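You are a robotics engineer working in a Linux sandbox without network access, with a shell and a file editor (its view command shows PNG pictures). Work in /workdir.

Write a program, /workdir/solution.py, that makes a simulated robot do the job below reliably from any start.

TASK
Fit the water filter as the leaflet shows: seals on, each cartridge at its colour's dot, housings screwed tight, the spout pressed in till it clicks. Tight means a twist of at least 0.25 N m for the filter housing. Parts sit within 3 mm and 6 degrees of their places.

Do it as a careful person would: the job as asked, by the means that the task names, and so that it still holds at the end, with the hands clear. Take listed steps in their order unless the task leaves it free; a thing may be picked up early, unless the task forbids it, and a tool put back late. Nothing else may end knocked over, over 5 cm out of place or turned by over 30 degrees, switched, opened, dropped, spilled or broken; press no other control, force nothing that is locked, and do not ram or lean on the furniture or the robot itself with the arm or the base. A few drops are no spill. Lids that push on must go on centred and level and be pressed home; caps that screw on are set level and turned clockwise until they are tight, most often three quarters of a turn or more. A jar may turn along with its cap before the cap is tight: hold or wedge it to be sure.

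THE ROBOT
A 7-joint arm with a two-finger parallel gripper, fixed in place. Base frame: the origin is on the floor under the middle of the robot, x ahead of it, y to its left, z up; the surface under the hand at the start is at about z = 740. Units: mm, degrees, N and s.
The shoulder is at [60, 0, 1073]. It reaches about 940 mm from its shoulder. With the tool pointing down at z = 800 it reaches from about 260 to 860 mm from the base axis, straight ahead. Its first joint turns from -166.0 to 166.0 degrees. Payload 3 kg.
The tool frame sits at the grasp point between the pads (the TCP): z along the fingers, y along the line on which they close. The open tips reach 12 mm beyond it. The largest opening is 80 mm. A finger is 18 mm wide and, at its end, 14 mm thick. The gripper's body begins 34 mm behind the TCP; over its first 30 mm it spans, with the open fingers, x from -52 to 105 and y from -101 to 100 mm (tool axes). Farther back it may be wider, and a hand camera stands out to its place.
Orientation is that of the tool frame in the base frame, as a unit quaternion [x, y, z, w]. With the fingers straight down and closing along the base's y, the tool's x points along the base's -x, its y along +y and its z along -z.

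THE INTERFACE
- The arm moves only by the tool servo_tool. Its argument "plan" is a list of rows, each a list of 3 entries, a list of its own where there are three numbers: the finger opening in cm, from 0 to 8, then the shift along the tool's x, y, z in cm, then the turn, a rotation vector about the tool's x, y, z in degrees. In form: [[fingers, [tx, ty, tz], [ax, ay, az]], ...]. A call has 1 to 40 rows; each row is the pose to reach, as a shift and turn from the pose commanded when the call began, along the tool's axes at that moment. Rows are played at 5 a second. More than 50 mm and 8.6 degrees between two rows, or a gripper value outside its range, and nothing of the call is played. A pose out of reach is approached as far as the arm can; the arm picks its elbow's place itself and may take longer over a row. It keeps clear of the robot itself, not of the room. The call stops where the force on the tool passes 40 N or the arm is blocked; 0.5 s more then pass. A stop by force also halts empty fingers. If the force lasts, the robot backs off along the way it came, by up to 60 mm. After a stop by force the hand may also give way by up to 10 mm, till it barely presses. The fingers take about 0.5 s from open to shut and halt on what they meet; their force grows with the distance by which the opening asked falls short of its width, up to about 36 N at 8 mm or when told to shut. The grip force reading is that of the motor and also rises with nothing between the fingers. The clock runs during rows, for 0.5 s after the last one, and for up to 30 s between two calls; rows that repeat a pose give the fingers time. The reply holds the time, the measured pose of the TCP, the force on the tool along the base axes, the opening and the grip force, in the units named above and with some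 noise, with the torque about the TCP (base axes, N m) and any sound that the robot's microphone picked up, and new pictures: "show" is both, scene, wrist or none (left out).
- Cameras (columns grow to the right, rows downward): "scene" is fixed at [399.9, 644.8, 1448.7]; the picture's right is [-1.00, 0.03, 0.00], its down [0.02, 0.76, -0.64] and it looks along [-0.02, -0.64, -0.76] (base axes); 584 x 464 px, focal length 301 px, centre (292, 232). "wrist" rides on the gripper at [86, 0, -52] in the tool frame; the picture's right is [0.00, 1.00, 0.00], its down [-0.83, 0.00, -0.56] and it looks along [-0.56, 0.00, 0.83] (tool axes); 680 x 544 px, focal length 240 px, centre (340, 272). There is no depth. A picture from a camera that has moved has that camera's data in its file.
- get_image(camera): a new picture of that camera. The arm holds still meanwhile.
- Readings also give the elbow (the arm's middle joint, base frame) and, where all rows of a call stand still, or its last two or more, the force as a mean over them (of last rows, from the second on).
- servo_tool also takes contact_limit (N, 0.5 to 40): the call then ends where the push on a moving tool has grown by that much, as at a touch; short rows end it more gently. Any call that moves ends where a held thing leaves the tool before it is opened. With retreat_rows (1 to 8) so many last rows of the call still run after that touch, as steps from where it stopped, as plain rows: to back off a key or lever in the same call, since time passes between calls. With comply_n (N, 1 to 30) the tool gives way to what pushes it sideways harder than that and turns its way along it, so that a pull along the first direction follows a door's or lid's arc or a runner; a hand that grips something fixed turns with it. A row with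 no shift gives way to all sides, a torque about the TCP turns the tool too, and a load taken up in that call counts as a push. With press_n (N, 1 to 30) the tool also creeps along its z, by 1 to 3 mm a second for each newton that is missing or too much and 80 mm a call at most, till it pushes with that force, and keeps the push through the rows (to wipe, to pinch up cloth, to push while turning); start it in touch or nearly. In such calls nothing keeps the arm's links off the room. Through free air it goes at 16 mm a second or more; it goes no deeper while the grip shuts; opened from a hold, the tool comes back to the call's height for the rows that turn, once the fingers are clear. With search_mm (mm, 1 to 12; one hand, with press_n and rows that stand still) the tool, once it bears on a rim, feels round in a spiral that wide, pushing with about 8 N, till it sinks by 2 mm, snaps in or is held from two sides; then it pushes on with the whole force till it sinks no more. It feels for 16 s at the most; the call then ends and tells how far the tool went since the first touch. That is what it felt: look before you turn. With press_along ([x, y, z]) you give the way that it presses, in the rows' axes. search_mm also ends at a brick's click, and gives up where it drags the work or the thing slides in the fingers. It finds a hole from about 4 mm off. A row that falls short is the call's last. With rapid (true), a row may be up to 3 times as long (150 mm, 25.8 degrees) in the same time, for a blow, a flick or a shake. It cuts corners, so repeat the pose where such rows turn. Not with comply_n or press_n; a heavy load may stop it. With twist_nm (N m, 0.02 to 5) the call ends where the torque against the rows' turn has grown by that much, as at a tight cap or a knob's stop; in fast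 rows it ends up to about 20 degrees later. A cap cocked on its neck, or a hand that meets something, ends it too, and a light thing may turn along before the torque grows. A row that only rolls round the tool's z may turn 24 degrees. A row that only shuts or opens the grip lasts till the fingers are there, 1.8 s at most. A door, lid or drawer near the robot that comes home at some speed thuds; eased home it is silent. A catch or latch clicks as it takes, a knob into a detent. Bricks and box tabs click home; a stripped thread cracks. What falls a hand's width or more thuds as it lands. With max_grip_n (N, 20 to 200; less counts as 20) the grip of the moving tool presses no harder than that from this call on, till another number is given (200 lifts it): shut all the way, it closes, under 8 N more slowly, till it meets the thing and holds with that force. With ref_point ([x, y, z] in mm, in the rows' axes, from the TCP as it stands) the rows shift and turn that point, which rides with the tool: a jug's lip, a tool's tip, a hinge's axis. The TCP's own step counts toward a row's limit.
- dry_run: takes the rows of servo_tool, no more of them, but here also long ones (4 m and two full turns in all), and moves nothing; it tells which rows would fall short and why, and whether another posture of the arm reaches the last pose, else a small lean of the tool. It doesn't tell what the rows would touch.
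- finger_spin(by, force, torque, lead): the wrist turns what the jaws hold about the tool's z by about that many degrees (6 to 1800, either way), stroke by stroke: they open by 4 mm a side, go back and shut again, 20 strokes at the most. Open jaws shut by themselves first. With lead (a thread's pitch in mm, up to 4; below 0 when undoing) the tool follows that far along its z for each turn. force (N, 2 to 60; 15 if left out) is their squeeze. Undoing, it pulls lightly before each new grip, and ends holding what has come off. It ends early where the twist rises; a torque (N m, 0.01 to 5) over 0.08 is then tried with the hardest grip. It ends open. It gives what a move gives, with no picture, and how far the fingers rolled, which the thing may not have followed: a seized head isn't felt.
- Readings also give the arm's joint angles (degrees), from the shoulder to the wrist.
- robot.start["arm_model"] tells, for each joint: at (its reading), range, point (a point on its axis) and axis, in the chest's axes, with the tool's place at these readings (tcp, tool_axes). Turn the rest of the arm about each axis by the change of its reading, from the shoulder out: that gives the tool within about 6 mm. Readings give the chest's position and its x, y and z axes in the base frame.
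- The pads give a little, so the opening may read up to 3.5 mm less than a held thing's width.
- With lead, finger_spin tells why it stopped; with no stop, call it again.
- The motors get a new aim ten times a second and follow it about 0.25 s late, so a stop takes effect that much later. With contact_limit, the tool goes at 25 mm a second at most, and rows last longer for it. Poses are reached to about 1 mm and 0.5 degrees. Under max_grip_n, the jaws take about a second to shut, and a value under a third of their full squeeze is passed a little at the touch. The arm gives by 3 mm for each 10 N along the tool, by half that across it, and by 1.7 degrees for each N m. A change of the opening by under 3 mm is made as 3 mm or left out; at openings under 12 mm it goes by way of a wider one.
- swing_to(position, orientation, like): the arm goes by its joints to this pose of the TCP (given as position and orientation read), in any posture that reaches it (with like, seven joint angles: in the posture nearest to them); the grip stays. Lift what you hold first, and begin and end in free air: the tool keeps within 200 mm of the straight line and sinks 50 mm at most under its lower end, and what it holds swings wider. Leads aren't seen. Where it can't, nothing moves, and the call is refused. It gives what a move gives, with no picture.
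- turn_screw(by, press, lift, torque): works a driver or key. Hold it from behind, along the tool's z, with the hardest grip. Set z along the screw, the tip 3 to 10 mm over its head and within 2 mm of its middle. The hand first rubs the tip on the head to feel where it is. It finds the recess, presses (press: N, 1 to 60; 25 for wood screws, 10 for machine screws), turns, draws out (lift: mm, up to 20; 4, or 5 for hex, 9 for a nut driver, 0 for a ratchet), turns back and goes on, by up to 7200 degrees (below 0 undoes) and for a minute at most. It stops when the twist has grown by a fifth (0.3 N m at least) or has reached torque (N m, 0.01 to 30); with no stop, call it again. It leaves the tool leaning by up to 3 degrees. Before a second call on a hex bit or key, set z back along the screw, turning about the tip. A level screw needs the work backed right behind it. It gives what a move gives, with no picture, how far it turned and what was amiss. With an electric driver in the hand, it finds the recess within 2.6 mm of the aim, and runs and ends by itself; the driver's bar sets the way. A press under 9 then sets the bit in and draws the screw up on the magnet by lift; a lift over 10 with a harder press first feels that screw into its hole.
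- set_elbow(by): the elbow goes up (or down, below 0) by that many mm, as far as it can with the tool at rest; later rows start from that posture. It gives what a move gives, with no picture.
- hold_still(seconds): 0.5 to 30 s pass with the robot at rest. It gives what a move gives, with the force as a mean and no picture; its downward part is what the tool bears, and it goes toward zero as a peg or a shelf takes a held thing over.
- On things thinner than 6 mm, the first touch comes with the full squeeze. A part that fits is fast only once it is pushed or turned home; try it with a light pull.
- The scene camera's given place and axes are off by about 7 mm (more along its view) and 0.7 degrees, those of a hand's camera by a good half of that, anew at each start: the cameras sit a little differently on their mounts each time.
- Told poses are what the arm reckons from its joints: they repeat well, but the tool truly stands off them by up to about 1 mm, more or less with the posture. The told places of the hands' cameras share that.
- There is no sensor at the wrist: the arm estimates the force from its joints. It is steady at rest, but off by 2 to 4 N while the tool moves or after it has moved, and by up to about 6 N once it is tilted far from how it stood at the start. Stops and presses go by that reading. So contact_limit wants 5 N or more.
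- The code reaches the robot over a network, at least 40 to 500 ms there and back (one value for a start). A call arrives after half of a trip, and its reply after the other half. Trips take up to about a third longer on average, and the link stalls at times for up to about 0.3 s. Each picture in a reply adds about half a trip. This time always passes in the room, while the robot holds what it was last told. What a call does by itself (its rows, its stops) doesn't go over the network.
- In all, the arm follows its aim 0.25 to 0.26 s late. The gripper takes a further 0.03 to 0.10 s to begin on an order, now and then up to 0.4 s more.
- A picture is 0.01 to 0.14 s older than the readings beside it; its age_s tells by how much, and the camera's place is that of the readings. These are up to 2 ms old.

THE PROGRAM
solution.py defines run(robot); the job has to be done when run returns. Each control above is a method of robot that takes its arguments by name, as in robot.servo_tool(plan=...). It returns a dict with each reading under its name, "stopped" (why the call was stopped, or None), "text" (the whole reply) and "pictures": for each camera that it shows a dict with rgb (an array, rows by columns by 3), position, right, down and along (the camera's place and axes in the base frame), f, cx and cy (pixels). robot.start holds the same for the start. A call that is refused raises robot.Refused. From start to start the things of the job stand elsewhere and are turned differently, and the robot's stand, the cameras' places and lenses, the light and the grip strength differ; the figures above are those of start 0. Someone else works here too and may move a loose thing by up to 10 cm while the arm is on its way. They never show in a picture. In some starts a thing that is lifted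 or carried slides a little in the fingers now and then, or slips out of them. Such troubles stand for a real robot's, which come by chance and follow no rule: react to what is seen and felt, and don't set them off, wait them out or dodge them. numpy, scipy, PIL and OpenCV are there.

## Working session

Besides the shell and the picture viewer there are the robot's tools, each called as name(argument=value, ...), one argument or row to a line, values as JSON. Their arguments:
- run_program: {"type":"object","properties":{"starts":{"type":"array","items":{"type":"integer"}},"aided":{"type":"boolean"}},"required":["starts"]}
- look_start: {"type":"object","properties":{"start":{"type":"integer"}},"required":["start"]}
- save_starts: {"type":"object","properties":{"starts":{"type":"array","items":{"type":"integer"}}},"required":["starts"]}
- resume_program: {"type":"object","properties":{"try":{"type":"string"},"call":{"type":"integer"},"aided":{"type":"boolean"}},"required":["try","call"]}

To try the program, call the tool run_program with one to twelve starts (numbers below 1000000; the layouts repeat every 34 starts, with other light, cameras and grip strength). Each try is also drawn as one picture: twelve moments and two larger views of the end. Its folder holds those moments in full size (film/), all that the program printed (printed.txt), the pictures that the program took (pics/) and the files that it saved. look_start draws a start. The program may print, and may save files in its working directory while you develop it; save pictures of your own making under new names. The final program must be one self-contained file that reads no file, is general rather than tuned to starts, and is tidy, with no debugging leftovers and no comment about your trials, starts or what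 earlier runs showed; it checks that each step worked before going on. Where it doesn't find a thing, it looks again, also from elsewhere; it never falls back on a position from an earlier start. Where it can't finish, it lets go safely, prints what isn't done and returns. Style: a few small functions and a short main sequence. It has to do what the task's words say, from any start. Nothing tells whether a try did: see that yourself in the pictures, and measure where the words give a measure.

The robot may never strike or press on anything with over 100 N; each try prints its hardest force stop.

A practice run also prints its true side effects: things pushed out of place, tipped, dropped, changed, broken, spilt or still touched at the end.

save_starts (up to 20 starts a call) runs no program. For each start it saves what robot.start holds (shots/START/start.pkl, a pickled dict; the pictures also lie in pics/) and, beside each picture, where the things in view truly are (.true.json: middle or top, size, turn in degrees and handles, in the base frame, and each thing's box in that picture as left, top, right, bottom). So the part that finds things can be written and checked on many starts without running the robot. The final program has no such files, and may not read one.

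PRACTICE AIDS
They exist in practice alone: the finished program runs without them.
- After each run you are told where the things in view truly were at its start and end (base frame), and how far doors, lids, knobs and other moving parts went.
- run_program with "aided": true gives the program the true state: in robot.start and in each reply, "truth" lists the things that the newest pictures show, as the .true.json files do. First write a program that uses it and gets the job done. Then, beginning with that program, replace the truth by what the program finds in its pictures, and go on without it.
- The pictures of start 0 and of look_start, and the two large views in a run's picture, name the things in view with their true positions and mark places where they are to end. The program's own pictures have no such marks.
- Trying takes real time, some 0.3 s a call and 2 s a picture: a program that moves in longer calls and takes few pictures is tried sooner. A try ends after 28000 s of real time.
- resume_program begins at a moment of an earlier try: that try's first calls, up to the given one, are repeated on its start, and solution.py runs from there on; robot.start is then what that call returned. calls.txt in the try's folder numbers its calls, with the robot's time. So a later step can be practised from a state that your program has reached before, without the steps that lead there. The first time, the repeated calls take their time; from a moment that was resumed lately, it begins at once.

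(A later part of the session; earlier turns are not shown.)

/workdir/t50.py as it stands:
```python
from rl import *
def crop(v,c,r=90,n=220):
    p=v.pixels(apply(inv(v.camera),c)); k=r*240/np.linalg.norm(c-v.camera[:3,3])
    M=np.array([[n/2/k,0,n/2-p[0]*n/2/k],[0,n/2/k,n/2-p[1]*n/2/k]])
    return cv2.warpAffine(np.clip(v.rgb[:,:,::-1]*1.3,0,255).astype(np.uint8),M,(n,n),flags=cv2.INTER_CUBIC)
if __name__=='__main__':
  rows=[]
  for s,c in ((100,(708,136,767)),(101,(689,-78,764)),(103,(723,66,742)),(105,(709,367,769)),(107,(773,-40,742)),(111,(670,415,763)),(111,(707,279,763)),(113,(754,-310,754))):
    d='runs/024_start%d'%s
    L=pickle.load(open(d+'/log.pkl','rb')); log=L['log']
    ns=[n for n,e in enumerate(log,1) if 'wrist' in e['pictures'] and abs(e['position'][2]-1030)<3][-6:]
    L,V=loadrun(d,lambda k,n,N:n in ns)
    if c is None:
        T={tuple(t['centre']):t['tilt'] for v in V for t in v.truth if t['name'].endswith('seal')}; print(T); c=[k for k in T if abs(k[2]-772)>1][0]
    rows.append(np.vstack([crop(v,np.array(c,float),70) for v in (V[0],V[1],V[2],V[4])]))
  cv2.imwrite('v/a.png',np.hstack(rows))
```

run_program(
  starts=[126,127,128,129,130,131,132,133,134,135,136,137],
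  aided=true,
)

```text
start 126: the program ran to its end; ended at 1341 s after 606 calls; force stops 0; side effects: none; picture: runs/031_start126/film.png
truly, at the start (base frame, mm): black seal middle [709.0, 384.0, 754.0], turned -78.0 degrees; white cartridge middle [486.0, 460.0, 775.0], turned 81.0 degrees; black seal middle [726.0, 306.0, 754.0], turned -78.0 degrees; black cartridge middle [646.0, 478.0, 775.0], turned -94.0 degrees; black seal middle [742.0, 228.0, 754.0], turned -78.0 degrees; orange cartridge middle [564.0, 373.0, 775.0], turned 49.0 degrees; filter housing middle [484.0, -94.0, 767.0], turned 87.0 degrees; filter housing middle [675.0, -247.0, 767.0], turned -99.0 degrees; filter housing middle [675.0, -39.0, 767.0], turned 5.0 degrees; spout middle [767.0, -34.0, 818.0], turned -9.0 degrees
truly, at the end (base frame, mm): black seal middle [637.0, 275.0, 772.0], turned -77.0 degrees; white cartridge middle [638.0, 275.0, 821.0], turned 53.0 degrees; black seal middle [637.0, 191.0, 772.0], turned -66.0 degrees; black cartridge middle [638.0, 190.0, 821.0], turned -112.0 degrees; orange cartridge middle [638.0, 105.0, 821.0], turned 15.0 degrees; filter housing middle [638.0, 105.0, 825.0], turned 76.0 degrees; filter housing middle [638.0, 190.0, 825.0], turned -16.0 degrees; filter housing middle [638.0, 275.0, 825.0], turned -15.0 degrees; spout middle [610.0, 36.0, 841.0], turned -91.0 degrees; spout stand middle [772.0, -4.0, 754.0], turned -99.0 degrees; seal rest middle [725.0, 307.0, 746.0], turned -78.0 degrees; leaflet middle [928.0, 227.0, 873.0], turned -91.0 degrees
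A try failed: stopped in row 3: the held thing left the tool; the commanded pose is now the measured one
A try failed: the housing is not where it was
A try failed: stopped in row 1: the held thing left the tool; the commanded pose is now the measured one

start 127: the program ran to its end; ended at 1620 s after 730 calls; force stops 0; side effects: none; picture: runs/031_start127/film.png
truly, at the start (base frame, mm): black seal middle [759.0, 465.0, 754.0], turned -91.0 degrees; white cartridge middle [391.0, 494.0, 775.0], turned -100.0 degrees; black seal middle [757.0, 385.0, 754.0], turned -91.0 degrees; black cartridge middle [686.0, 523.0, 775.0], turned 52.0 degrees; black seal middle [756.0, 305.0, 754.0], turned -91.0 degrees; orange cartridge middle [536.0, 540.0, 775.0], turned 96.0 degrees; filter housing middle [498.0, 114.0, 767.0], turned -23.0 degrees; filter housing middle [625.0, 39.0, 767.0], turned 165.0 degrees; filter housing middle [754.0, -19.0, 767.0], turned 80.0 degrees; spout middle [734.0, 131.0, 818.0], turned -24.0 degrees; spout stand middle [746.0, 158.0, 754.0], turned -114.0 degrees
truly, at the end (base frame, mm): black seal middle [638.0, 254.0, 772.0], turned -107.0 degrees; white cartridge middle [638.0, 425.0, 821.0], turned -125.0 degrees; black cartridge middle [638.0, 340.0, 821.0], turned 51.0 degrees; black seal middle [638.0, 340.0, 772.0], turned -89.0 degrees; orange cartridge middle [638.0, 255.0, 821.0], turned 75.0 degrees; filter housing middle [638.0, 340.0, 825.0], turned -35.0 degrees; filter housing middle [638.0, 425.0, 825.0], turned -32.0 degrees; filter housing middle [638.0, 255.0, 825.0], turned -64.0 degrees; spout middle [610.0, 185.0, 841.0], turned -89.0 degrees; spout stand middle [752.0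, 160.0, 754.0], turned -122.0 degrees; leaflet middle [922.0, 236.0, 873.0], turned -89.0 degrees; seal rest middle [751.0, 384.0, 746.0], turned -91.0 degrees
A try failed: stopped in row 1: the arm was blocked (forearm on something outside); the commanded pose is now the measured one
A try failed: stopped in row 1: the arm was blocked (forearm on something outside); the commanded pose is now the measured one
A try failed: stopped in row 1: the arm was blocked (forearm on something outside); the commanded pose is now the measured one
A try failed: stopped in row 1: the arm was blocked (forearm on something outside); the commanded pose is now the measured one
A try failed: stopped in row 1: the arm was blocked (forearm on something outside); the commanded pose is now the measured one
A try failed: stopped in row 1: the arm was blocked (forearm on something outside); the commanded pose is now the measured one

start 128: the program ran to its end; ended at 832 s after 346 calls; force stops 0; side effects: none; picture: runs/031_start128/film.png
truly, at the start (base frame, mm): black seal middle [767.0, 449.0, 754.0], turned -95.0 degrees; white cartridge middle [522.0, 716.0, 775.0], turned 136.0 degrees; black seal middle [761.0, 369.0, 754.0], turned -95.0 degrees; black cartridge middle [751.0, 540.0, 775.0], turned -47.0 degrees; black seal middle [754.0, 290.0, 754.0], turned -95.0 degrees; orange cartridge middle [515.0, 513.0, 775.0], turned 102.0 degrees; filter housing middle [433.0, 145.0, 767.0], turned 178.0 degrees; filter housing middle [687.0, -30.0, 767.0], turned -55.0 degrees; filter housing middle [660.0, 77.0, 790.0], turned -60.0 degrees; spout middle [732.0, 153.0, 818.0], turned 1.0 degrees; spout stand middle [732.0, 183.0, 754.0], turned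 -89.0 degrees
truly, at the end (base frame, mm): white cartridge middle [638.0, 425.0, 821.0], turned 114.0 degrees; black seal middle [638.0, 426.0, 772.0], turned -72.0 degrees; black cartridge middle [638.0, 341.0, 821.0], turned -150.0 degrees; black seal middle [637.0, 341.0, 772.0], turned -90.0 degrees; orange cartridge middle [638.0, 256.0, 821.0], turned 68.0 degrees; filter housing middle [638.0, 255.0, 825.0], turned -36.0 degrees; filter housing middle [638.0, 340.0, 825.0], turned -33.0 degrees; filter housing middle [638.0, 425.0, 825.0], turned -32.0 degrees; spout middle [610.0, 185.0, 841.0], turned -90.0 degrees; spout stand middle [732.0, 182.0, 754.0], turned -90.0 degrees; leaflet middle [914.0, 270.0, 873.0], turned -89.0 degrees; seal rest middle [761.0, 369.0, 746.0], turned -95.0 degrees

start 129: the program ran to its end; ended at 836 s after 329 calls; force stops 0; side effects: none; picture: runs/031_start129/film.png
truly, at the start (base frame, mm): black seal middle [767.0, 391.0, 754.0], turned -99.0 degrees; white cartridge middle [507.0, 515.0, 775.0], turned -152.0 degrees; black seal middle [754.0, 312.0, 754.0], turned -99.0 degrees; black cartridge middle [688.0, 518.0, 775.0], turned -49.0 degrees; black seal middle [741.0, 233.0, 754.0], turned -99.0 degrees; orange cartridge middle [536.0, 369.0, 775.0], turned -146.0 degrees; filter housing middle [401.0, 197.0, 767.0], turned 45.0 degrees; filter housing middle [538.0, -46.0, 790.0], turned -59.0 degrees; filter housing middle [628.0, 6.0, 767.0], turned 97.0 degrees; spout middle [760.0, 74.0, 818.0], turned 1.0 degrees
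truly, at the end (base frame, mm): black seal middle [639.0, 375.0, 772.0], turned -115.0 degrees; white cartridge middle [638.0, 375.0, 821.0], turned -170.0 degrees; black seal middle [638.0, 290.0, 772.0], turned -85.0 degrees; black cartridge middle [638.0, 290.0, 821.0], turned -64.0 degrees; orange cartridge middle [638.0, 205.0, 821.0], turned -154.0 degrees; filter housing middle [638.0, 375.0, 825.0], turned -13.0 degrees; filter housing middle [638.0, 290.0, 825.0], turned -31.0 degrees; filter housing middle [638.0, 205.0, 825.0], turned -47.0 degrees; spout middle [610.0, 135.0, 841.0], turned -90.0 degrees; spout stand middle [759.0, 103.0, 754.0], turned -88.0 degrees; seal rest middle [754.0, 312.0, 746.0], turned -99.0 degrees; leaflet middle [923.0, 261.0, 873.0], turned -92.0 degrees

start 130: the program ran to its end; ended at 805 s after 334 calls; force stops 0; side effects: none; picture: runs/031_start130/film.png
truly, at the start (base frame, mm): black seal middle [739.0, 364.0, 754.0], turned -80.0 degrees; white cartridge middle [441.0, 347.0, 775.0], turned 100.0 degrees; black seal middle [753.0, 286.0, 754.0], turned -80.0 degrees; black cartridge middle [680.0, 475.0, 775.0], turned -82.0 degrees; black seal middle [767.0, 207.0, 754.0], turned -80.0 degrees; orange cartridge middle [545.0, 247.0, 775.0], turned 159.0 degrees; filter housing middle [536.0, 37.0, 767.0], turned -74.0 degrees; filter housing middle [752.0, -201.0, 767.0], turned 104.0 degrees; filter housing middle [659.0, -131.0, 790.0], turned -77.0 degrees; spout middle [758.0, 6.0, 818.0], turned 26.0 degrees
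truly, at the end (base frame, mm): black seal middle [638.0, 275.0, 772.0], turned -90.0 degrees; white cartridge middle [638.0, 275.0, 821.0], turned 87.0 degrees; black seal middle [638.0, 190.0, 772.0], turned -74.0 degrees; black cartridge middle [638.0, 191.0, 821.0], turned -106.0 degrees; orange cartridge middle [638.0, 105.0, 821.0], turned 146.0 degrees; filter housing middle [638.0, 275.0, 825.0], turned -36.0 degrees; filter housing middle [638.0, 105.0, 825.0], turned -69.0 degrees; filter housing middle [638.0, 190.0, 825.0], turned -44.0 degrees; spout middle [610.0, 35.0, 841.0], turned -90.0 degrees; spout stand middle [745.0, 32.0, 754.0], turned -64.0 degrees; leaflet middle [924.0, 155.0, 873.0], turned -88.0 degrees; seal rest middle [753.0, 285.0, 746.0], turned -80.0 degrees

start 131: the program ran to its end; ended at 803 s after 338 calls; force stops 0; side effects: none; picture: runs/031_start131/film.png
truly, at the start (base frame, mm): black seal middle [757.0, 314.0, 754.0], turned -89.0 degrees; white cartridge middle [729.0, 519.0, 775.0], turned -22.0 degrees; black seal middle [758.0, 234.0, 754.0], turned -89.0 degrees; black cartridge middle [726.0, 413.0, 775.0], turned -96.0 degrees; black seal middle [760.0, 154.0, 754.0], turned -89.0 degrees; orange cartridge middle [451.0, 378.0, 775.0], turned -156.0 degrees; filter housing middle [489.0, -145.0, 767.0], turned 30.0 degrees; filter housing middle [740.0, -238.0, 767.0], turned -107.0 degrees; filter housing middle [665.0, -108.0, 767.0], turned -156.0 degrees; spout middle [758.0, -2.0, 818.0], turned -2.0 degrees; spout stand middle [759.0, 27.0, 754.0], turned -92.0 degrees; seal rest middle [758.0, 234.0, 746.0], turned -89.0 degrees
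truly, at the end (base frame, mm): black seal middle [638.0, 276.0, 772.0], turned -90.0 degrees; white cartridge middle [638.0, 276.0, 821.0], turned -91.0 degrees; black cartridge middle [638.0, 191.0, 821.0], turned -119.0 degrees; orange cartridge middle [638.0, 106.0, 821.0], turned 171.0 degrees; filter housing middle [638.0, 275.0, 825.0], turned -28.0 degrees; filter housing middle [638.0, 190.0, 825.0], turned -59.0 degrees; filter housing middle [638.0, 105.0, 825.0], turned -59.0 degrees; spout middle [610.0, 35.0, 841.0], turned -90.0 degrees; spout stand middle [759.0, 27.0, 754.0], turned -92.0 degrees; leaflet middle [918.0, 142.0, 873.0], turned -93.0 degrees; seal rest middle [758.0, 233.0, 746.0], turned -89.0 degrees

start 132: the program ran to its end; ended at 1111 s after 447 calls; force stops 1, the hardest at 40 N; side effects: none; picture: runs/031_start132/film.png
truly, at the start (base frame, mm): black seal middle [39.0, 803.0, 754.0], turned -9.0 degrees; white cartridge middle [-119.0, 635.0, 775.0], turned 90.0 degrees; black seal middle [118.0, 792.0, 754.0], turned -9.0 degrees; black cartridge middle [-51.0, 750.0, 775.0], turned 124.0 degrees; black seal middle [197.0, 780.0, 754.0], turned -9.0 degrees; orange cartridge middle [32.0, 598.0, 775.0], turned -26.0 degrees; filter housing middle [376.0, 446.0, 767.0], turned 94.0 degrees; filter housing middle [488.0, 618.0, 767.0], turned 116.0 degrees; filter housing middle [468.0, 735.0, 790.0], turned 9.0 degrees; spout middle [354.0, 793.0, 818.0], turned 88.0 degrees
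truly, at the end (base frame, mm): black seal middle [75.0, 688.0, 772.0], turned -14.0 degrees; white cartridge middle [76.0, 688.0, 821.0], turned 69.0 degrees; black seal middle [160.0, 687.0, 772.0], turned -22.0 degrees; black cartridge middle [161.0, 688.0, 821.0], turned 107.0 degrees; orange cartridge middle [246.0, 688.0, 821.0], turned -22.0 degrees; filter housing middle [160.0, 688.0, 825.0], turned -44.0 degrees; filter housing middle [75.0, 688.0, 825.0], turned 13.0 degrees; filter housing middle [245.0, 688.0, 825.0], turned 38.0 degrees; spout middle [315.0, 660.0, 841.0], turned -1.0 degrees; spout stand middle [325.0, 793.0, 754.0], turned -1.0 degrees; seal rest middle [119.0, 791.0, 746.0], turned -9.0 degrees; leaflet middle [148.0, 977.0, 873.0], turned 1.0 degrees
A try failed: the housing is not where it was
A try failed: stopped in row 2: the force on the tool passed its limit at 40 N (the readings are from after the stop); the commanded pose is now the measured one

start 133: the program ran to its end; ended at 1009 s after 478 calls; force stops 0; side effects: none; picture: runs/031_start133/film.png
truly, at the start (base frame, mm): black seal middle [842.0, -198.0, 754.0], turned -136.0 degrees; white cartridge middle [791.0, -9.0, 775.0], turned -149.0 degrees; black seal middle [784.0, -254.0, 754.0], turned -136.0 degrees; black cartridge middle [929.0, -158.0, 775.0], turned 100.0 degrees; black seal middle [727.0, -309.0, 754.0], turned -136.0 degrees; orange cartridge middle [686.0, 28.0, 775.0], turned -44.0 degrees; filter housing middle [371.0, -351.0, 767.0], turned -11.0 degrees; filter housing middle [409.0, -552.0, 767.0], turned 0.0 degrees; filter housing middle [485.0, -412.0, 767.0], turned -150.0 degrees; spout middle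 [633.0, -444.0, 818.0], turned -42.0 degrees; spout stand middle [653.0, -422.0, 754.0], turned -132.0 degrees
truly, at the end (base frame, mm): black seal middle [752.0, -150.0, 772.0], turned -135.0 degrees; white cartridge middle [751.0, -150.0, 821.0], turned -162.0 degrees; black cartridge middle [692.0, -211.0, 821.0], turned -135.0 degrees; orange cartridge middle [632.0, -271.0, 821.0], turned -72.0 degrees; filter housing middle [752.0, -151.0, 825.0], turned -79.0 degrees; filter housing middle [692.0, -211.0, 825.0], turned -91.0 degrees; filter housing middle [631.0, -271.0, 825.0], turned 77.0 degrees; spout middle [562.0, -300.0, 841.0], turned -135.0 degrees; spout stand middle [653.0, -422.0, 754.0], turned -133.0 degrees; seal rest middle [785.0, -254.0, 746.0], turned -136.0 degrees; leaflet middle [888.0, -419.0, 873.0], turned -134.0 degrees
A try failed: the black cartridge is not home
A try failed: the housing is not where it was

start 134: the program ran to its end; ended at 1719 s after 853 calls; force stops 0; side effects: none; picture: runs/031_start134/film.png
truly, at the start (base frame, mm): black seal middle [759.0, 332.0, 754.0], turned -88.0 degrees; white cartridge middle [503.0, 482.0, 775.0], turned -64.0 degrees; black seal middle [761.0, 252.0, 754.0], turned -88.0 degrees; black cartridge middle [743.0, 428.0, 775.0], turned -35.0 degrees; black seal middle [764.0, 172.0, 754.0], turned -88.0 degrees; orange cartridge middle [489.0, 303.0, 775.0], turned -116.0 degrees; filter housing middle [464.0, -66.0, 767.0], turned -158.0 degrees; filter housing middle [678.0, -211.0, 767.0], turned -177.0 degrees; filter housing middle [671.0, -51.0, 767.0], turned -88.0 degrees; spout middle [757.0, -29.0, 818.0], turned 2.0 degrees
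truly, at the end (base frame, mm): black seal middle [639.0, 275.0, 772.0], turned -90.0 degrees; white cartridge middle [638.0, 275.0, 821.0], turned -84.0 degrees; black seal middle [639.0, 190.0, 772.0], turned -90.0 degrees; black cartridge middle [638.0, 190.0, 821.0], turned -44.0 degrees; orange cartridge middle [638.0, 105.0, 821.0], turned -145.0 degrees; filter housing middle [638.0, 190.0, 825.0], turned -99.0 degrees; filter housing middle [638.0, 105.0, 825.0], turned 152.0 degrees; filter housing middle [638.0, 275.0, 825.0], turned -30.0 degrees; spout middle [610.0, 35.0, 841.0], turned -90.0 degrees; spout stand middle [755.0, 0.0, 754.0], turned -88.0 degrees; seal rest middle [762.0, 251.0, 746.0], turned -88.0 degrees; leaflet middle [915.0, 194.0, 873.0], turned -92.0 degrees
A try failed: the housing has slid far in the fingers
A try failed: the housing does not go down to its place
A try failed: the housing has slid far in the fingers
A try failed: stopped in row 3: the held thing left the tool; the commanded pose is now the measured one
A try failed: the housing is not where it was
A try failed: stopped in row 3: the held thing left the tool; the commanded pose is now the measured one
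A try failed: stopped in row 3: the held thing left the tool; the commanded pose is now the measured one

start 135: the program ran to its end; ended at 1349 s after 629 calls; force stops 0; side effects: none; picture: runs/031_start135/film.png
truly, at the start (base frame, mm): black seal middle [759.0, 97.0, 754.0], turned -96.0 degrees; white cartridge middle [506.0, 294.0, 775.0], turned -7.0 degrees; black seal middle [750.0, 18.0, 754.0], turned -96.0 degrees; black cartridge middle [628.0, 194.0, 775.0], turned -88.0 degrees; black seal middle [741.0, -62.0, 754.0], turned -96.0 degrees; orange cartridge middle [530.0, 71.0, 775.0], turned 23.0 degrees; filter housing middle [512.0, -276.0, 767.0], turned -47.0 degrees; filter housing middle [527.0, -432.0, 767.0], turned 76.0 degrees; filter housing middle [670.0, -326.0, 767.0], turned -110.0 degrees; spout middle [726.0, -203.0, 818.0], turned -13.0 degrees; seal rest middle [750.0, 18.0, 746.0], turned -96.0 degrees
truly, at the end (base frame, mm): black seal middle [638.0, 76.0, 772.0], turned -90.0 degrees; white cartridge middle [506.0, 294.0, 775.0], turned -7.0 degrees; black seal middle [637.0, -10.0, 772.0], turned -90.0 degrees; black cartridge middle [628.0, 194.0, 775.0], turned -88.0 degrees; black seal middle [635.0, -91.0, 783.0], turned -125.0 degrees; orange cartridge middle [530.0, 71.0, 775.0], turned 23.0 degrees; filter housing middle [512.0, -276.0, 767.0], turned -47.0 degrees; filter housing middle [527.0, -432.0, 767.0], turned 76.0 degrees; filter housing middle [670.0, -326.0, 767.0], turned -110.0 degrees; spout middle [726.0, -203.0, 818.0], turned -13.0 degrees; spout stand middle [732.0, -174.0, 754.0], turned -103.0 degrees; seal rest middle [750.0, 18.0, 746.0], turned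 -96.0 degrees; leaflet middle [927.0, -103.0, 873.0], turned -89.0 degrees
A try failed: stopped in row 5: the held thing left the tool; the commanded pose is now the measured one
A try failed: the seal is not home
A try failed: no seal was found
A try failed: no seal was found
A try failed: no seal was found
A try failed: no seal was found
A try failed: no seal was found
A try failed: no seal was found
A try failed: no seal was found
A try failed: no seal was found
A try failed: no seal was found
A try failed: no seal was found
Not done: seals, cartridges, housings, spout (too many tries failed)

start 136: the program ran to its end; ended at 840 s after 345 calls; force stops 0; side effects: none; picture: runs/031_start136/film.png
truly, at the start (base frame, mm): black seal middle [727.0, 327.0, 754.0], turned -81.0 degrees; white cartridge middle [641.0, 460.0, 775.0], turned 84.0 degrees; black seal middle [739.0, 247.0, 754.0], turned -81.0 degrees; black cartridge middle [596.0, 398.0, 775.0], turned 103.0 degrees; black seal middle [751.0, 168.0, 754.0], turned -81.0 degrees; orange cartridge middle [423.0, 302.0, 775.0], turned -91.0 degrees; filter housing middle [455.0, -57.0, 767.0], turned 119.0 degrees; filter housing middle [633.0, -210.0, 767.0], turned -90.0 degrees; filter housing middle [710.0, -90.0, 767.0], turned -6.0 degrees; spout middle [774.0, 0.0, 818.0], turned 1.0 degrees; seal rest middle [739.0, 247.0, 746.0], turned -81.0 degrees
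truly, at the end (base frame, mm): black seal middle [637.0, 275.0, 772.0], turned -74.0 degrees; white cartridge middle [638.0, 276.0, 821.0], turned 78.0 degrees; black seal middle [638.0, 189.0, 772.0], turned -90.0 degrees; black cartridge middle [637.0, 190.0, 821.0], turned 92.0 degrees; black seal middle [637.0, 105.0, 772.0], turned -71.0 degrees; orange cartridge middle [638.0, 106.0, 821.0], turned -112.0 degrees; filter housing middle [638.0, 190.0, 825.0], turned -38.0 degrees; filter housing middle [638.0, 105.0, 825.0], turned -62.0 degrees; filter housing middle [638.0, 275.0, 825.0], turned -51.0 degrees; spout middle [610.0, 36.0, 841.0], turned -91.0 degrees; spout stand middle [773.0, 29.0, 754.0], turned -89.0 degrees; seal rest middle [742.0, 250.0, 746.0], turned -81.0 degrees; leaflet middle [927.0, 157.0, 873.0], turned -92.0 degrees

start 137: the program ran to its end; ended at 862 s after 380 calls; force stops 1, the hardest at 40 N; side effects: none; picture: runs/031_start137/film.png
truly, at the start (base frame, mm): black seal middle [787.0, 219.0, 754.0], turned -94.0 degrees; white cartridge middle [539.0, 395.0, 775.0], turned -154.0 degrees; black seal middle [781.0, 140.0, 754.0], turned -94.0 degrees; black cartridge middle [722.0, 303.0, 775.0], turned 169.0 degrees; black seal middle [775.0, 60.0, 754.0], turned -94.0 degrees; orange cartridge middle [433.0, 203.0, 775.0], turned -19.0 degrees; filter housing middle [441.0, -174.0, 767.0], turned -173.0 degrees; filter housing middle [532.0, -344.0, 767.0], turned -10.0 degrees; filter housing middle [677.0, -261.0, 767.0], turned -85.0 degrees; spout middle [760.0, -146.0, 818.0], turned 18.0 degrees
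truly, at the end (base frame, mm): black seal middle [638.0, 176.0, 772.0], turned -91.0 degrees; white cartridge middle [638.0, 175.0, 821.0], turned -178.0 degrees; black seal middle [638.0, 90.0, 772.0], turned -91.0 degrees; black cartridge middle [638.0, 90.0, 821.0], turned 153.0 degrees; orange cartridge middle [638.0, 5.0, 821.0], turned -52.0 degrees; filter housing middle [638.0, 90.0, 825.0], turned -68.0 degrees; filter housing middle [638.0, 5.0, 825.0], turned -74.0 degrees; filter housing middle [638.0, 175.0, 825.0], turned -47.0 degrees; spout middle [610.0, -65.0, 841.0], turned -90.0 degrees; spout stand middle [750.0, -118.0, 754.0], turned -70.0 degrees; leaflet middle [932.0, 29.0, 873.0], turned -90.0 degrees; seal rest middle [780.0, 144.0, 746.0], turned -94.0 degrees
A try failed: the housing is not where it was
```

```bash
cd /workdir && head -c 5000 runs/031_start135/dbg.txt; cat last.py t52.py
```

```text
calib [-2.14  2.45 -0.27  1.72  1.11  3.34  0.16  0.06  0.2 ] 0.88
   spout in spout stand 0.81 0.0 T[1.5 0.1 0.4] tilt 1/1 yaw 0.8
   loose [('sea', -28, 112, 0, 0), ('spo', 164, 94, 0, 0), ('sea', -106, 120, 14, 0), ('sea', 52, 102, 14, 0), ('sea', -27, 111, 14, 0), ('hou', 266, -125, 27, 91), ('hou', 316, 32, 27, 91), ('hou', 421, -111, 27, 91), ('whi', -304, -131, 35, 0), ('bla', -203, -10, 35, 0), ('ora', -81, -108, 35, 0), ('spo', 164, 94, 7, 1)]
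[29] seal
   choose sea 0 0/0/40 0/0/47
   support 0.89
   take seal [757.99  96.64 754.  ] moved [0.47 0.71 0.  ] T[1.  0.4 0. ] tilt 0/0
   carry at 740
   #47 servo_tool [616.9  88.  798.2] 5.3 stopped in row 11: the force on the tool changed by as much as was asked; the commanded po 
   lowered [-0.37 -0.31 -1.6 ] [0.9, 1.1, -1.1] T[-0.2  0.8  0.6] tilt 1/0
   inspect seal [0.24 0.7  0.5 ] 3.5 0.86 T[0.4 1.4 0. ] tilt 0/0
[51] seal
   choose sea 1 0/0/27 0/0/36
   support 0.88
   take seal [749.2   17.03 754.  ] moved [0.53 0.47 0.  ] T[0.8 1.  0. ] tilt 0/0
   carry at 740
   #66 servo_tool [651.1 -30.2 798.3] 5.3 stopped in row 11: the force on the tool changed by as much as was asked; the commanded po 
   lowered [ 0.04  0.64 -1.4 ] [0.9, -1.5, -0.7] T[ 1.4 -1.3  0.4] tilt 0/0
   inspect seal [-0.38  0.55  0.35] 3.7 0.76 T[-0.5  0.4  0. ] tilt 0/0
[70] seal
   choose sea 8 0/0/188 0/0/183
   support 0.96
   take seal [740.88 -62.15 754.  ] moved [1.06 0.51 0.  ] T[0.1 0.2 0. ] tilt 0/0
   carry at 740
   #82 servo_tool [639.6 -70.6 846.4] 0.0 stopped in row 5: the held thing left the tool; the commanded pose is now the measured one 
A try failed: stopped in row 5: the held thing left the tool; the commanded pose is now the measured one
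   spout in spout stand 0.85 0.0 T[ 1.8 -0.2  0.4] tilt 1/1 yaw 1.3
   spout in filter head 0.15 0.95 T[ 65.  -52.8 -23.3] tilt 1/0 yaw -136.0
   loose [('sea', -28, 112, 0, 0), ('spo', 164, 94, 0, 0), ('sea', 79, 73, 8, 15), ('hou', 265, -126, 27, 91), ('hou', 316, 32, 27, 91), ('hou', 421, -111, 27, 91), ('whi', -304, -131, 35, 0), ('bla', -203, -10, 35, 0), ('ora', -81, -108, 35, 0), ('spo', 164, 94, 7, 1)]
[123] seal
   inspect seal [0.   0.25 0.64] 0.2 0.19 T[ 73.5   7.4 -23. ] tilt 14/0
   choose sea 46 0/0/163 0/0/134
   support 0.91
   take seal [711.37 -88.82 748.47] moved [0.87 0.26 0.  ] T[-0.4  0.8  0.5] tilt 14/15
   carry at 740
   lowered [-0.34 -0.21 -3.59] [0.8, -1.1, 0.1] T[0.9 1.  1. ] tilt 13/15
   spout in spout stand 0.84 0.0 T[ 1.9 -0.   0.4] tilt 1/1 yaw 1.2
   spout in filter head 0.12 0.95 T[ 95.3 -10.4 -23.3] tilt 1/0 yaw 1.0
   loose [('sea', -28, 111, 0, 0), ('spo', 164, 94, 0, 0), ('sea', -354, 10, 2, 0), ('hou', 265, -126, 27, 91), ('hou', 316, 32, 27, 91), ('hou', 421, -110, 27, 91), ('whi', -304, -131, 35, 0), ('bla', -203, -10, 35, 0), ('ora', -81, -107, 35, 0), ('spo', 164, 94, 7, 1)]
   choose sea 0 0/0/47 0/0/41
   support 1.0
   take seal [647.75 343.57 742.  ] moved [0.18 0.46 0.  ] T[0.2 0.4 0. ] tilt 0/0
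   carry at 830
   #202 servo_tool [623.8 -74.9 798.3] 5.3 stopped in row 11: the force on the tool changed by as much as was asked; the commanded po 
   lowered [-0.21  0.07 -1.1 ] [1.3, -0.1, 0.6] T[-0.3  0.3  0.1] tilt 0/0
   inspect seal [-0.02  0.22  7.13] 13.9 0.41 T[-2.5  4.4 11. ] tilt 24/0
A try failed: the seal is not home
   spout in spout stand 0.84 0.0 T[2.  0.1 0.4] tilt 1/1 yaw 1.4
   spout in filter head 0.21 0.95 T[ 83.6 -65.2 -23.3] tilt 1/0 yaw 177.0
   loose [('sea', -28, 111, 0, 0), ('spo', 164, 94, 0, 0), ('hou', 266, -126, 27, 91), ('hou', 316, 32, 27, 91), ('hou', 421, -111, 27, 91), ('whi', -304, -131, 35, 0), ('bla', -203, -10, 35, 0), ('ora', -81, -107, 35, 0), ('spo', 164, 94, 7, 1)]
[245] seal
   inspect seal [-0.74  0.7   5.63] 5.9 0.45 T[-2.5  4.4 11. ] tilt 24/0
A try failed: no seal was found
   spout in spout stand 0.83 0.0 T[ 2.1 -0.   0.4] tilt 1/1 yaw 1.6
   spout in filter head 0.2 0.95 T[ 83.6 -65.2 -23.3] tilt 1/0 yaw 177.0
   loose [('sea', -28, 111, 0, 0), ('spo', 164, 94, 0, 0), ('hou', 266, -126, 27, 91), ('hou', 316, 32, 27, 91), ('hou', 421, -110, 27, 91), ('whi', -304, -131, 35, 0), ('bla', -203, -10, 35, 0), ('ora', -81, -108, 35, 0), ('spo', 164, 94, 7, 1)]
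[287] seal
   inspect seal [-0.26  0.54  6.62] 5.7 0.3 T[-2.5  4.4 11. ] tilt 24/0
A try failed: no seal was found
   spout in spout stand 0.83 0.0 T[1.9 0.1 0.4] tilt 1/1 yaw 1.2
   spout in filter head 0.21 0.95 T[ 84.1 -65.3 -23.3] tilt 1/0 yaw 176.0
   loose [('sea', -27, 111, 0, 0), ('spo', 164, 94, 0, 0), ('hou', 265, -126, 27, 91), ('hou', 316, 32, 27, 91), ('hou', 421, -111, 27, 91), ('whi', -304, -132, 35, 0), ('bla', -203, -10, 35, 0), ('ora', -81, -107, 35, 0), ('spo', 164, 94, 7, 1)]
[329] seal
   inspect seal [-0.57  0.59  6.65] 3.7 0.33 T[-2.5  4.4 11. ] tilt 24/0
A try failed: no seal was found
   spout in spout stand 0.79 0.0 T[ 1.9 -0.   0.4] tilt 1/1 yaw 1.5
   spout in filter head 0.22 0.95 T[ 83.6 -65.2 -23.3] tilt 1/0 yaw 177.0
   loose [('sea', -28, 111, 0, """last.py RUN x y z [r] : crops of the last views that see a point best"""
from t50 import *
d=sys.argv[1]; c=np.array(sys.argv[2:5],float); r=float(sys.argv[5]) if len(sys.argv)>5 else 130; upto=int(sys.argv[6]) if len(sys.argv)>6 else 10**9
L=pickle.load(open(d+'/log.pkl','rb')); ns=[n for n,e in enumerate(L['log'],1) if 'wrist' in e['pictures'] and n<=upto][-16:]
L,V=loadrun(d,lambda k,n,N:n in ns)
def seen(v): return sample(v.free,v.pixels(apply(inv(v.camera),c))[None,None])[0,0]>.9
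V=sorted([v for v in V if seen(v)],key=lambda v:norm(v.camera[:3,3]-c))[:3]
print([v.n for v in V]); cv2.imwrite(sys.argv[7] if len(sys.argv)>7 else 'v/a.png',np.hstack([crop(v,c,r,400) for v in V]))
from t50 import *
import sys
d=sys.argv[1]; a,b=int(sys.argv[2]),int(sys.argv[3]); c=np.array(eval(sys.argv[4]),float)
L,V=loadrun(d,lambda k,n,N:a<=n<=b)
H=L['state']['head']
for n,e in enumerate(L['log'],1):
    if a<=n<=b:
        t=toolof(e); T=[(apply(inv(H),x['centre']).round().astype(int).tolist(),x['tilt']) for x in e.get('truth') or [] if x['name'].endswith(sys.argv[5] if len(sys.argv)>5 else 'seal') and norm(x['centre']-c)<60]
        print(n,e['call'][:5],apply(inv(H),t[:3,3]).round(1),'z',(inv(H)@t)[:3,2].round(2),'y',(inv(H)@t)[:2,1].round(2),e['force'],e['width'],T,(e['stopped'] or '')[:20])
cv2.imwrite('v/a.png',np.hstack([crop(v,c,60,400) for v in V[-3:]]))
```

```bash
cd /workdir && grep -v "^   loose" runs/031_start127/dbg.txt | cut -c1-190 | head -90
```

```text
calib [ 2.15 10.47  0.29 -6.62  5.56  3.09 -0.37  0.13 -0.08] 0.74
   spout in spout stand 0.78 0.0 T[ 1.3 -1.   0.4] tilt 1/1 yaw 1.5
[29] seal
   choose sea 2 0/0/117 0/0/110
   support 1.0
   take seal [757.06 385.77 754.  ] moved [ 0.78 -0.3   0.  ] T[-0.1 -0.8  0. ] tilt 0/0
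   carry at 740
   #43 servo_tool [624.1 406.  799.7] 5.4 stopped in row 11: the force on the tool changed by as much as was asked; the commanded po 
   lowered [ 0.23  0.26 -0.2 ] [-1.3, -1.6, 1.5] T[ 0.2 -1.3  0.2] tilt 0/0
   inspect seal [ 0.22  0.65 -1.27] 2.0 0.8 T[ 1.5 -0.1  0. ] tilt 0/0
[47] seal
   choose sea 2 0/0/122 0/0/117
   support 0.99
   take seal [752.66 302.76 754.  ] moved [-2.32 -3.72  0.  ] T[ 0.3 -0.8  0. ] tilt 0/0
   carry at 740
   #63 servo_tool [624.  321.1 799.9] 5.4 stopped in row 11: the force on the tool changed by as much as was asked; the commanded po 
   lowered [-0.09  0.36  0.  ] [0.8, -1.0, 1.3] T[-0.5 -0.5  0. ] tilt 0/0
   inspect seal [-0.04 -0.16 -1.74] 3.5 0.76 T[ 0.3 -1.1  0. ] tilt 0/0
[67] seal
   choose bla 19 15/0/150 14/0/138
   support 0.75
   take black cartridge [686.04 524.47 775.  ] moved [ 0.96 -0.07  0.  ] T[-0.  -1.5  0. ] tilt 0/0
   carry at 875
   held [-0.5   0.05  0.79  0.37  0.13  0.06] 0.98 0.91 T[0.8 0.  0.7] tilt 0/0
   #85 servo_tool [447.2 348.7 800.7] 33.9 stopped in row 10: the force on the tool changed by as much as was asked; the commanded po 
   lowered [ 0.18  0.65 -0.89] [-0.4, 0.9, 0.6] T[ 0.3 -0.5  0.9] tilt 1/0
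   choose sea 30 14/0/155 15/0/151
   support 0.83
   take seal [753.39 459.7  754.  ] moved [-4.3  -6.17  0.  ] T[ 0.6 -0.7  0. ] tilt 0/0
   carry at 740
   #104 servo_tool [632.9 231.7 800.9] 5.7 stopped in row 10: the force on the tool changed by as much as was asked; the commanded po 
   lowered [-0.48 -0.26  2.27] [-1.5, 0.9, 1.4] T[ 0.5 -0.8 -0.2] tilt 0/0
   inspect seal [-0.79 -0.78 -1.85] 2.5 0.93 T[ 0.  -2.1  0. ] tilt 0/0
[108] white cartridge
   choose hou 97 36/0/295 54/0/118
   choose hou 54 36/0/65 54/0/118
   choose hou 57 46/0/294 45/0/118
   choose hou 54 36/0/66 54/0/118
   choose hou 57 46/0/294 45/0/118
   choose hou 54 36/0/66 54/0/118
   choose hou 4 1/0/139 1/0/106
   support 0.72
   take housing [497.87 114.65 767.2 ] moved [-0.66 -0.96  0.  ] T[ 0.1 -0.6 -0.2] tilt 91/91
   carry at 740
   held [ 0.73  0.56  0.59  0.05 -0.21 -0.32] 0.49 0.48 T[0.1 0.4 0.5] tilt 91/91
   #129 servo_tool [580.4 -79.2 767.4] 55.0 stopped in row 13: the force on the tool changed by as much as was asked; the commanded po 
   lowered [-0.72  0.38 -0.4 ] [-0.4, 0.7, 0.9] T[0.8 1.2 0.2] tilt 91/91
   choose hou 57 46/0/294 45/0/119
   support 0.73
   take housing [ 588.33 -122.6   767.2 ] moved [2.56 0.98 0.  ] T[ 0.7  0.6 -0.2] tilt 91/91
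   carry at 740
   held [ 1.17  1.04  1.43  0.18 -0.37  0.04] 0.64 0.63 T[ 0.7 -0.8  1.1] tilt 1/0
   #150 servo_tool [ 583.9 -133.7  830. ] 52.4 stopped in row 13: the force on the tool changed by as much as was asked; the commanded po 
   lowered [-0.67 -1.13 -0.69] [-0.6, 0.7, 0.5] T[ 0.1 -1.   1.7] tilt 1/0
   choose hou 54 36/0/66 54/0/117
   choose hou 57 46/0/295 45/0/117
   choose hou 95 36/0/65 54/0/117
   choose hou 6 1/0/161 1/0/70
   support 0.68
   take housing [625.59  39.83 767.2 ] moved [-0.1  -1.32  0.  ] T[-0.6 -0.8 -0.2] tilt 91/91
   carry at 740
   held [-0.11 -0.16  0.78 -0.14 -0.14 -0.13] 0.78 0.8 T[0.5 0.7 0.9] tilt 91/91
   #170 servo_tool [519.5  26.3 766.7] 50.1 stopped in row 13: the force on the tool changed by as much as was asked; the commanded po 
   lowered [ 0.27  0.96 -0.98] [-0.8, 0.6, 1.0] T[0.3 0.7 0.8] tilt 91/91
   choose hou 54 36/0/66 54/0/118
   support 0.73
   take housing [516.46  27.92 765.34] moved [-2.94  2.56 -1.86] T[0.5 0.1 1.7] tilt 91/92
   carry at 740
   held [ 2.25  0.17 -0.73 -0.17 -1.02  0.11] 0.62 0.68 T[ 0.4 -0.9  1.7] tilt 2/1
   #190 servo_tool [598.2  22.3 829.4] 52.5 stopped in row 13: the force on the tool changed by as much as was asked; the commanded po 
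   lowered [-0.71  0.21 -0.84] [-0.9, 1.5, -0.3] T[ 0.2 -0.8  1.9] tilt 1/0
   choose hou 61 36/0/293 54/0/104
   choose hou 56 36/0/67 54/0/104
   choose hou 86 36/0/295 54/0/104
   choose hou 54 36/0/65 54/0/104
   choose hou 61 36/0/293 54/0/104
   choose hou 56 36/0/67 54/0/104
   choose hou 2 1/0/81 1/0/70
   support 0.62
   take housing [753.99 -18.39 767.2 ] moved [-0.11 -2.45  0.  ] T[ 0.  -0.6 -0.2] tilt 91/91
   carry at 740
   held [ 0.17 -0.18  0.77 -0.03 -0.34 -0.15] 0.74 0.77 T[0.1 0.2 1.1] tilt 91/91
   lowered [ 1.17 -0.1  -0.76] [-3.2, -1.1, 5.7] T[-0.9 -0.7  0.6] tilt 91/91
   choose hou 57 36/0/67 54/0/102
   support 0.6
   take housing [751.72 -99.67 767.2 ] moved [-1.02  1.56  0.  ] T[-0.7 -0.3 -0.2] tilt 91/91
   #223 servo_tool [772.  -64.3 769.7] 80.0 stopped in row 1: the arm was blocked (forearm on something outside); the commanded pose i 
A try failed: stopped in row 1: the arm was blocked (forearm on something outside); the commanded pose is now the measured one
   spout in spout stand 0.79 0.0 T[ 1.1 -1.6  0.4] tilt 1/1 yaw 1.0
   spout in filter head 0.19 0.95 T[105.6 -81.7 -23.3] tilt 1/0 yaw 137.8
```

```bash
cd /workdir && grep -v "^   loose\|spout in\|choose" runs/031_start127/dbg.txt | cut -c1-170 | sed -n '68,130p'; python t52.py runs/031_start135 198 207 "(637,-95,780)"
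```

```text
[316] orange cartridge
   support 0.62
   take housing [751.46 -99.29 767.2 ] moved [-0.09 -0.75  0.  ] T[-0.5 -0.7 -0.2] tilt 91/91
   #325 servo_tool [772.5 -65.4 770. ] 80.0 stopped in row 1: the arm was blocked (forearm on something outside); the commanded pose i 
A try failed: stopped in row 1: the arm was blocked (forearm on something outside); the commanded pose is now the measured one
[366] white cartridge
   support 0.75
   take housing [751.32 -99.62 765.45] moved [ 0.21 -1.9  -1.75] T[-0.3 -0.4  1.6] tilt 91/92
   #375 servo_tool [773.7 -66.1 770.9] 80.0 stopped in row 1: the arm was blocked (forearm on something outside); the commanded pose i 
A try failed: stopped in row 1: the arm was blocked (forearm on something outside); the commanded pose is now the measured one
[416] black cartridge
   support 0.79
   take housing [751.36 -99.63 765.83] moved [ 0.09 -1.79 -1.37] T[-0.4 -0.4  1.2] tilt 91/91
   #423 servo_tool [772.7 -65.6 769.3] 80.0 stopped in row 1: the arm was blocked (forearm on something outside); the commanded pose i 
A try failed: stopped in row 1: the arm was blocked (forearm on something outside); the commanded pose is now the measured one
[464] orange cartridge
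   support 0.76
   take housing [751.08 -99.72 765.61] moved [-0.31 -1.63 -1.59] T[-0.1 -0.3  1.4] tilt 91/92
   #472 servo_tool [773.9 -65.  771.4] 80.0 stopped in row 1: the arm was blocked (forearm on something outside); the commanded pose i 
A try failed: stopped in row 1: the arm was blocked (forearm on something outside); the commanded pose is now the measured one
[513] white cartridge
   support 0.6
   take housing [751.27 -99.4  767.2 ] moved [ 0.06 -1.5   0.  ] T[-0.3 -0.6 -0.2] tilt 91/91
   carry at 740
   held [ 1.05 -0.02  0.32 -0.11 -0.91  0.14] 0.63 0.64 T[-0.6 -0.9  1.5] tilt 0/1
   #533 servo_tool [ 745.2 -148.9  830.1] 52.0 stopped in row 13: the force on the tool changed by as much as was asked; the commanded po 
   lowered [ 0.58 -0.71 -0.65] [0.1, 0.4, 1.9] T[-0.2 -1.1  0.6] tilt 0/0
   inspect white cartridge [ 0.11 -0.08  0.39] 0.2 0.04 T[-246.5   67.9  -46. ] tilt 0/0
   support 0.8
   take white cartridge [391.31 494.51 775.  ] moved [ 0.5  -0.31  0.  ] T[-0.3 -0.5  0. ] tilt 0/0
   carry at 845
   held [ 0.08 -0.11  1.22 -0.15 -0.23  0.03] 0.91 0.93 T[ 0.4 -0.5  0.9] tilt 0/0
   #559 servo_tool [637.8 426.6 846. ] 34.5 stopped in row 10: the force on the tool changed by as much as was asked; the commanded po 
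   lowered [ 0.33  0.22 -0.92] [-0.1, 1.5, 1.1] T[ 0.1 -0.2  0.9] tilt 1/0
   inspect white cartridge [ 0.44 -0.3  -0.58] 0.7 0.72 T[ 0.5 -1.1  0. ] tilt 0/0
[562] black cartridge
   inspect black cartridge [ 0.08 -0.33 -6.77] 0.1 0.11 T[-190.7    6.9  -46. ] tilt 0/0
   support 0.88
   take black cartridge [446.94 347.4  775.  ] moved [-0.19 -1.15  0.  ] T[0.1 0.6 0. ] tilt 0/0
   carry at 860
   held [-0.69 -0.3   1.35 -0.15 -0.13  0.24] 0.92 0.91 T[ 0.3 -0.8  1.7] tilt 0/0
   #586 servo_tool [637.5 340.5 845.9] 34.9 stopped in row 10: the force on the tool changed by as much as was asked; the commanded po 
   lowered [ 0.2  -0.08 -1.05] [0.8, 0.8, 2.4] T[ 0.1 -1.2  1. ] tilt 0/0
   inspect black cartridge [-0.13  0.79 -1.97] 0.4 0.85 T[ 0.3 -1.1  0. ] tilt 0/0
[589] orange cartridge
   inspect orange cartridge [-0.5   0.18  1.38] 0.3 0.15 T[-102.   283.9  -46. ] tilt 0/0
   support 0.82
   take orange cartridge [536.29 540.02 775.  ] moved [ 0.29 -0.69  0.  ] T[-0.3 -0.   0. ] tilt 0/0
   carry at 935
   held [-0.18  0.38  1.   -0.24  0.16  0.18] 0.89 0.88 T[ 0.4 -0.7  1.4] tilt 0/0
   #613 servo_tool [638.3 255.9 845.8] 34.9 stopped in row 10: the force on the tool changed by as much as was asked; the commanded po 
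   lowered [ 0.03  0.1  -1.1 ] [-0.6, -1.4, 0.7] T[ 0.1 -1.2  1.1] tilt 0/0
   inspect orange cartridge [ 0.45  0.24 -1.22] 0.3 0.86 T[ 0.  -1.1  0. ] tilt 0/0
[616] housing
   inspect housing [0.4  0.26 0.08] 0.4 0.17 T[ -39.5 -406.1  -35. ] tilt 0/0
   support 0.79
   take housing [598.43  20.66 790.  ] moved [-0.07 -1.35  0.  ] T[-0.4 -0.7  0. ] tilt 0/0
   carry at 950
   held [-0.79  0.13  0.76  0.24  0.21 -0.06] 0.68 0.68 T[-0.4 -0.8  1. ] tilt 0/1
   #641 servo_tool [637.4 425.4 869.3] 52.6 stopped in row 13: the force on the tool changed by as much as was asked; the commanded po 
   lowered [-0.07 -0.02 -1.15] [1.0, -0.3, 1.9] T[ 0.5 -1.1  1.2] tilt 0/0
   #643 finger_spin [637.3 425.3 864.3] 67.0 the twist at the wrist rose to the torque asked for 
   inspect housing [ 0.28 -0.47 -0.98] 0.2 0.82 T[ 0.5 -1.1  0. ] tilt 0/0
198 servo [ 64.9 -13.8 107.9] z [-0.  0. -1.] y [-0.83 -0.55] [0.8, 1.0, -1.0] 5.3 [([85, -1, 98], 0)] 
199 servo [ 64.8 -14.  108.1] z [-0.  0. -1.] y [-0.83 -0.55] [0.6, 0.1, -1.4] 5.3 [([85, -1, 98], 0)] 
200 servo [ 64.  -13.2 106.8] z [-0.  0. -1.] y [-0.83 -0.55] [0.9, -0.7, -1.4] 5.3 [([85, 0, 97], 0)] 
201 servo [ 64.6 -13.4 108. ] z [-0.    0.01 -1.  ] y [-0.83 -0.55] [1.1, -0.7, -0.4] 5.3 [([85, 0, 98], 1)] 
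202 servo [ 64.5 -13.7  58.3] z [-0.  0. -1.] y [-0.83 -0.55] [1.3, -0.1, 0.6] 5.3 [([85, -1, 48], 0)] stopped in row 11: t
203 servo [ 61.8 -15.7  59.2] z [-0.  0. -1.] y [-0.83 -0.55] [0.4, -0.8, -1.6] 12.2 [([85, -1, 49], 0)] 
204 servo [ 61.8 -16.   84.5] z [-0.    0.01 -1.  ] y [-0.83 -0.55] [0.4, -0.8, -1.3] 12.2 [([85, -1, 74], 0)] 
205 servo [ 62.2 -15.4 133.9] z [-0.  0. -1.] y [-0.83 -0.55] [-0.1, -0.3, -0.6] 80.0 [([81, -3, 43], 24)] 
206 servo [ 62.2 -15.3 133.9] z [-0.  0. -1.] y [-0.83 -0.55] [0.0, -0.2, -0.5] 80.0 [([81, -3, 43], 24)] 
207 servo [ 62.2 -15.4 133.9] z [-0.  0. -1.] y [-0.83 -0.55] [0.0, -0.2, -0.5] 80.0 [([81, -3, 43], 24)] 
```

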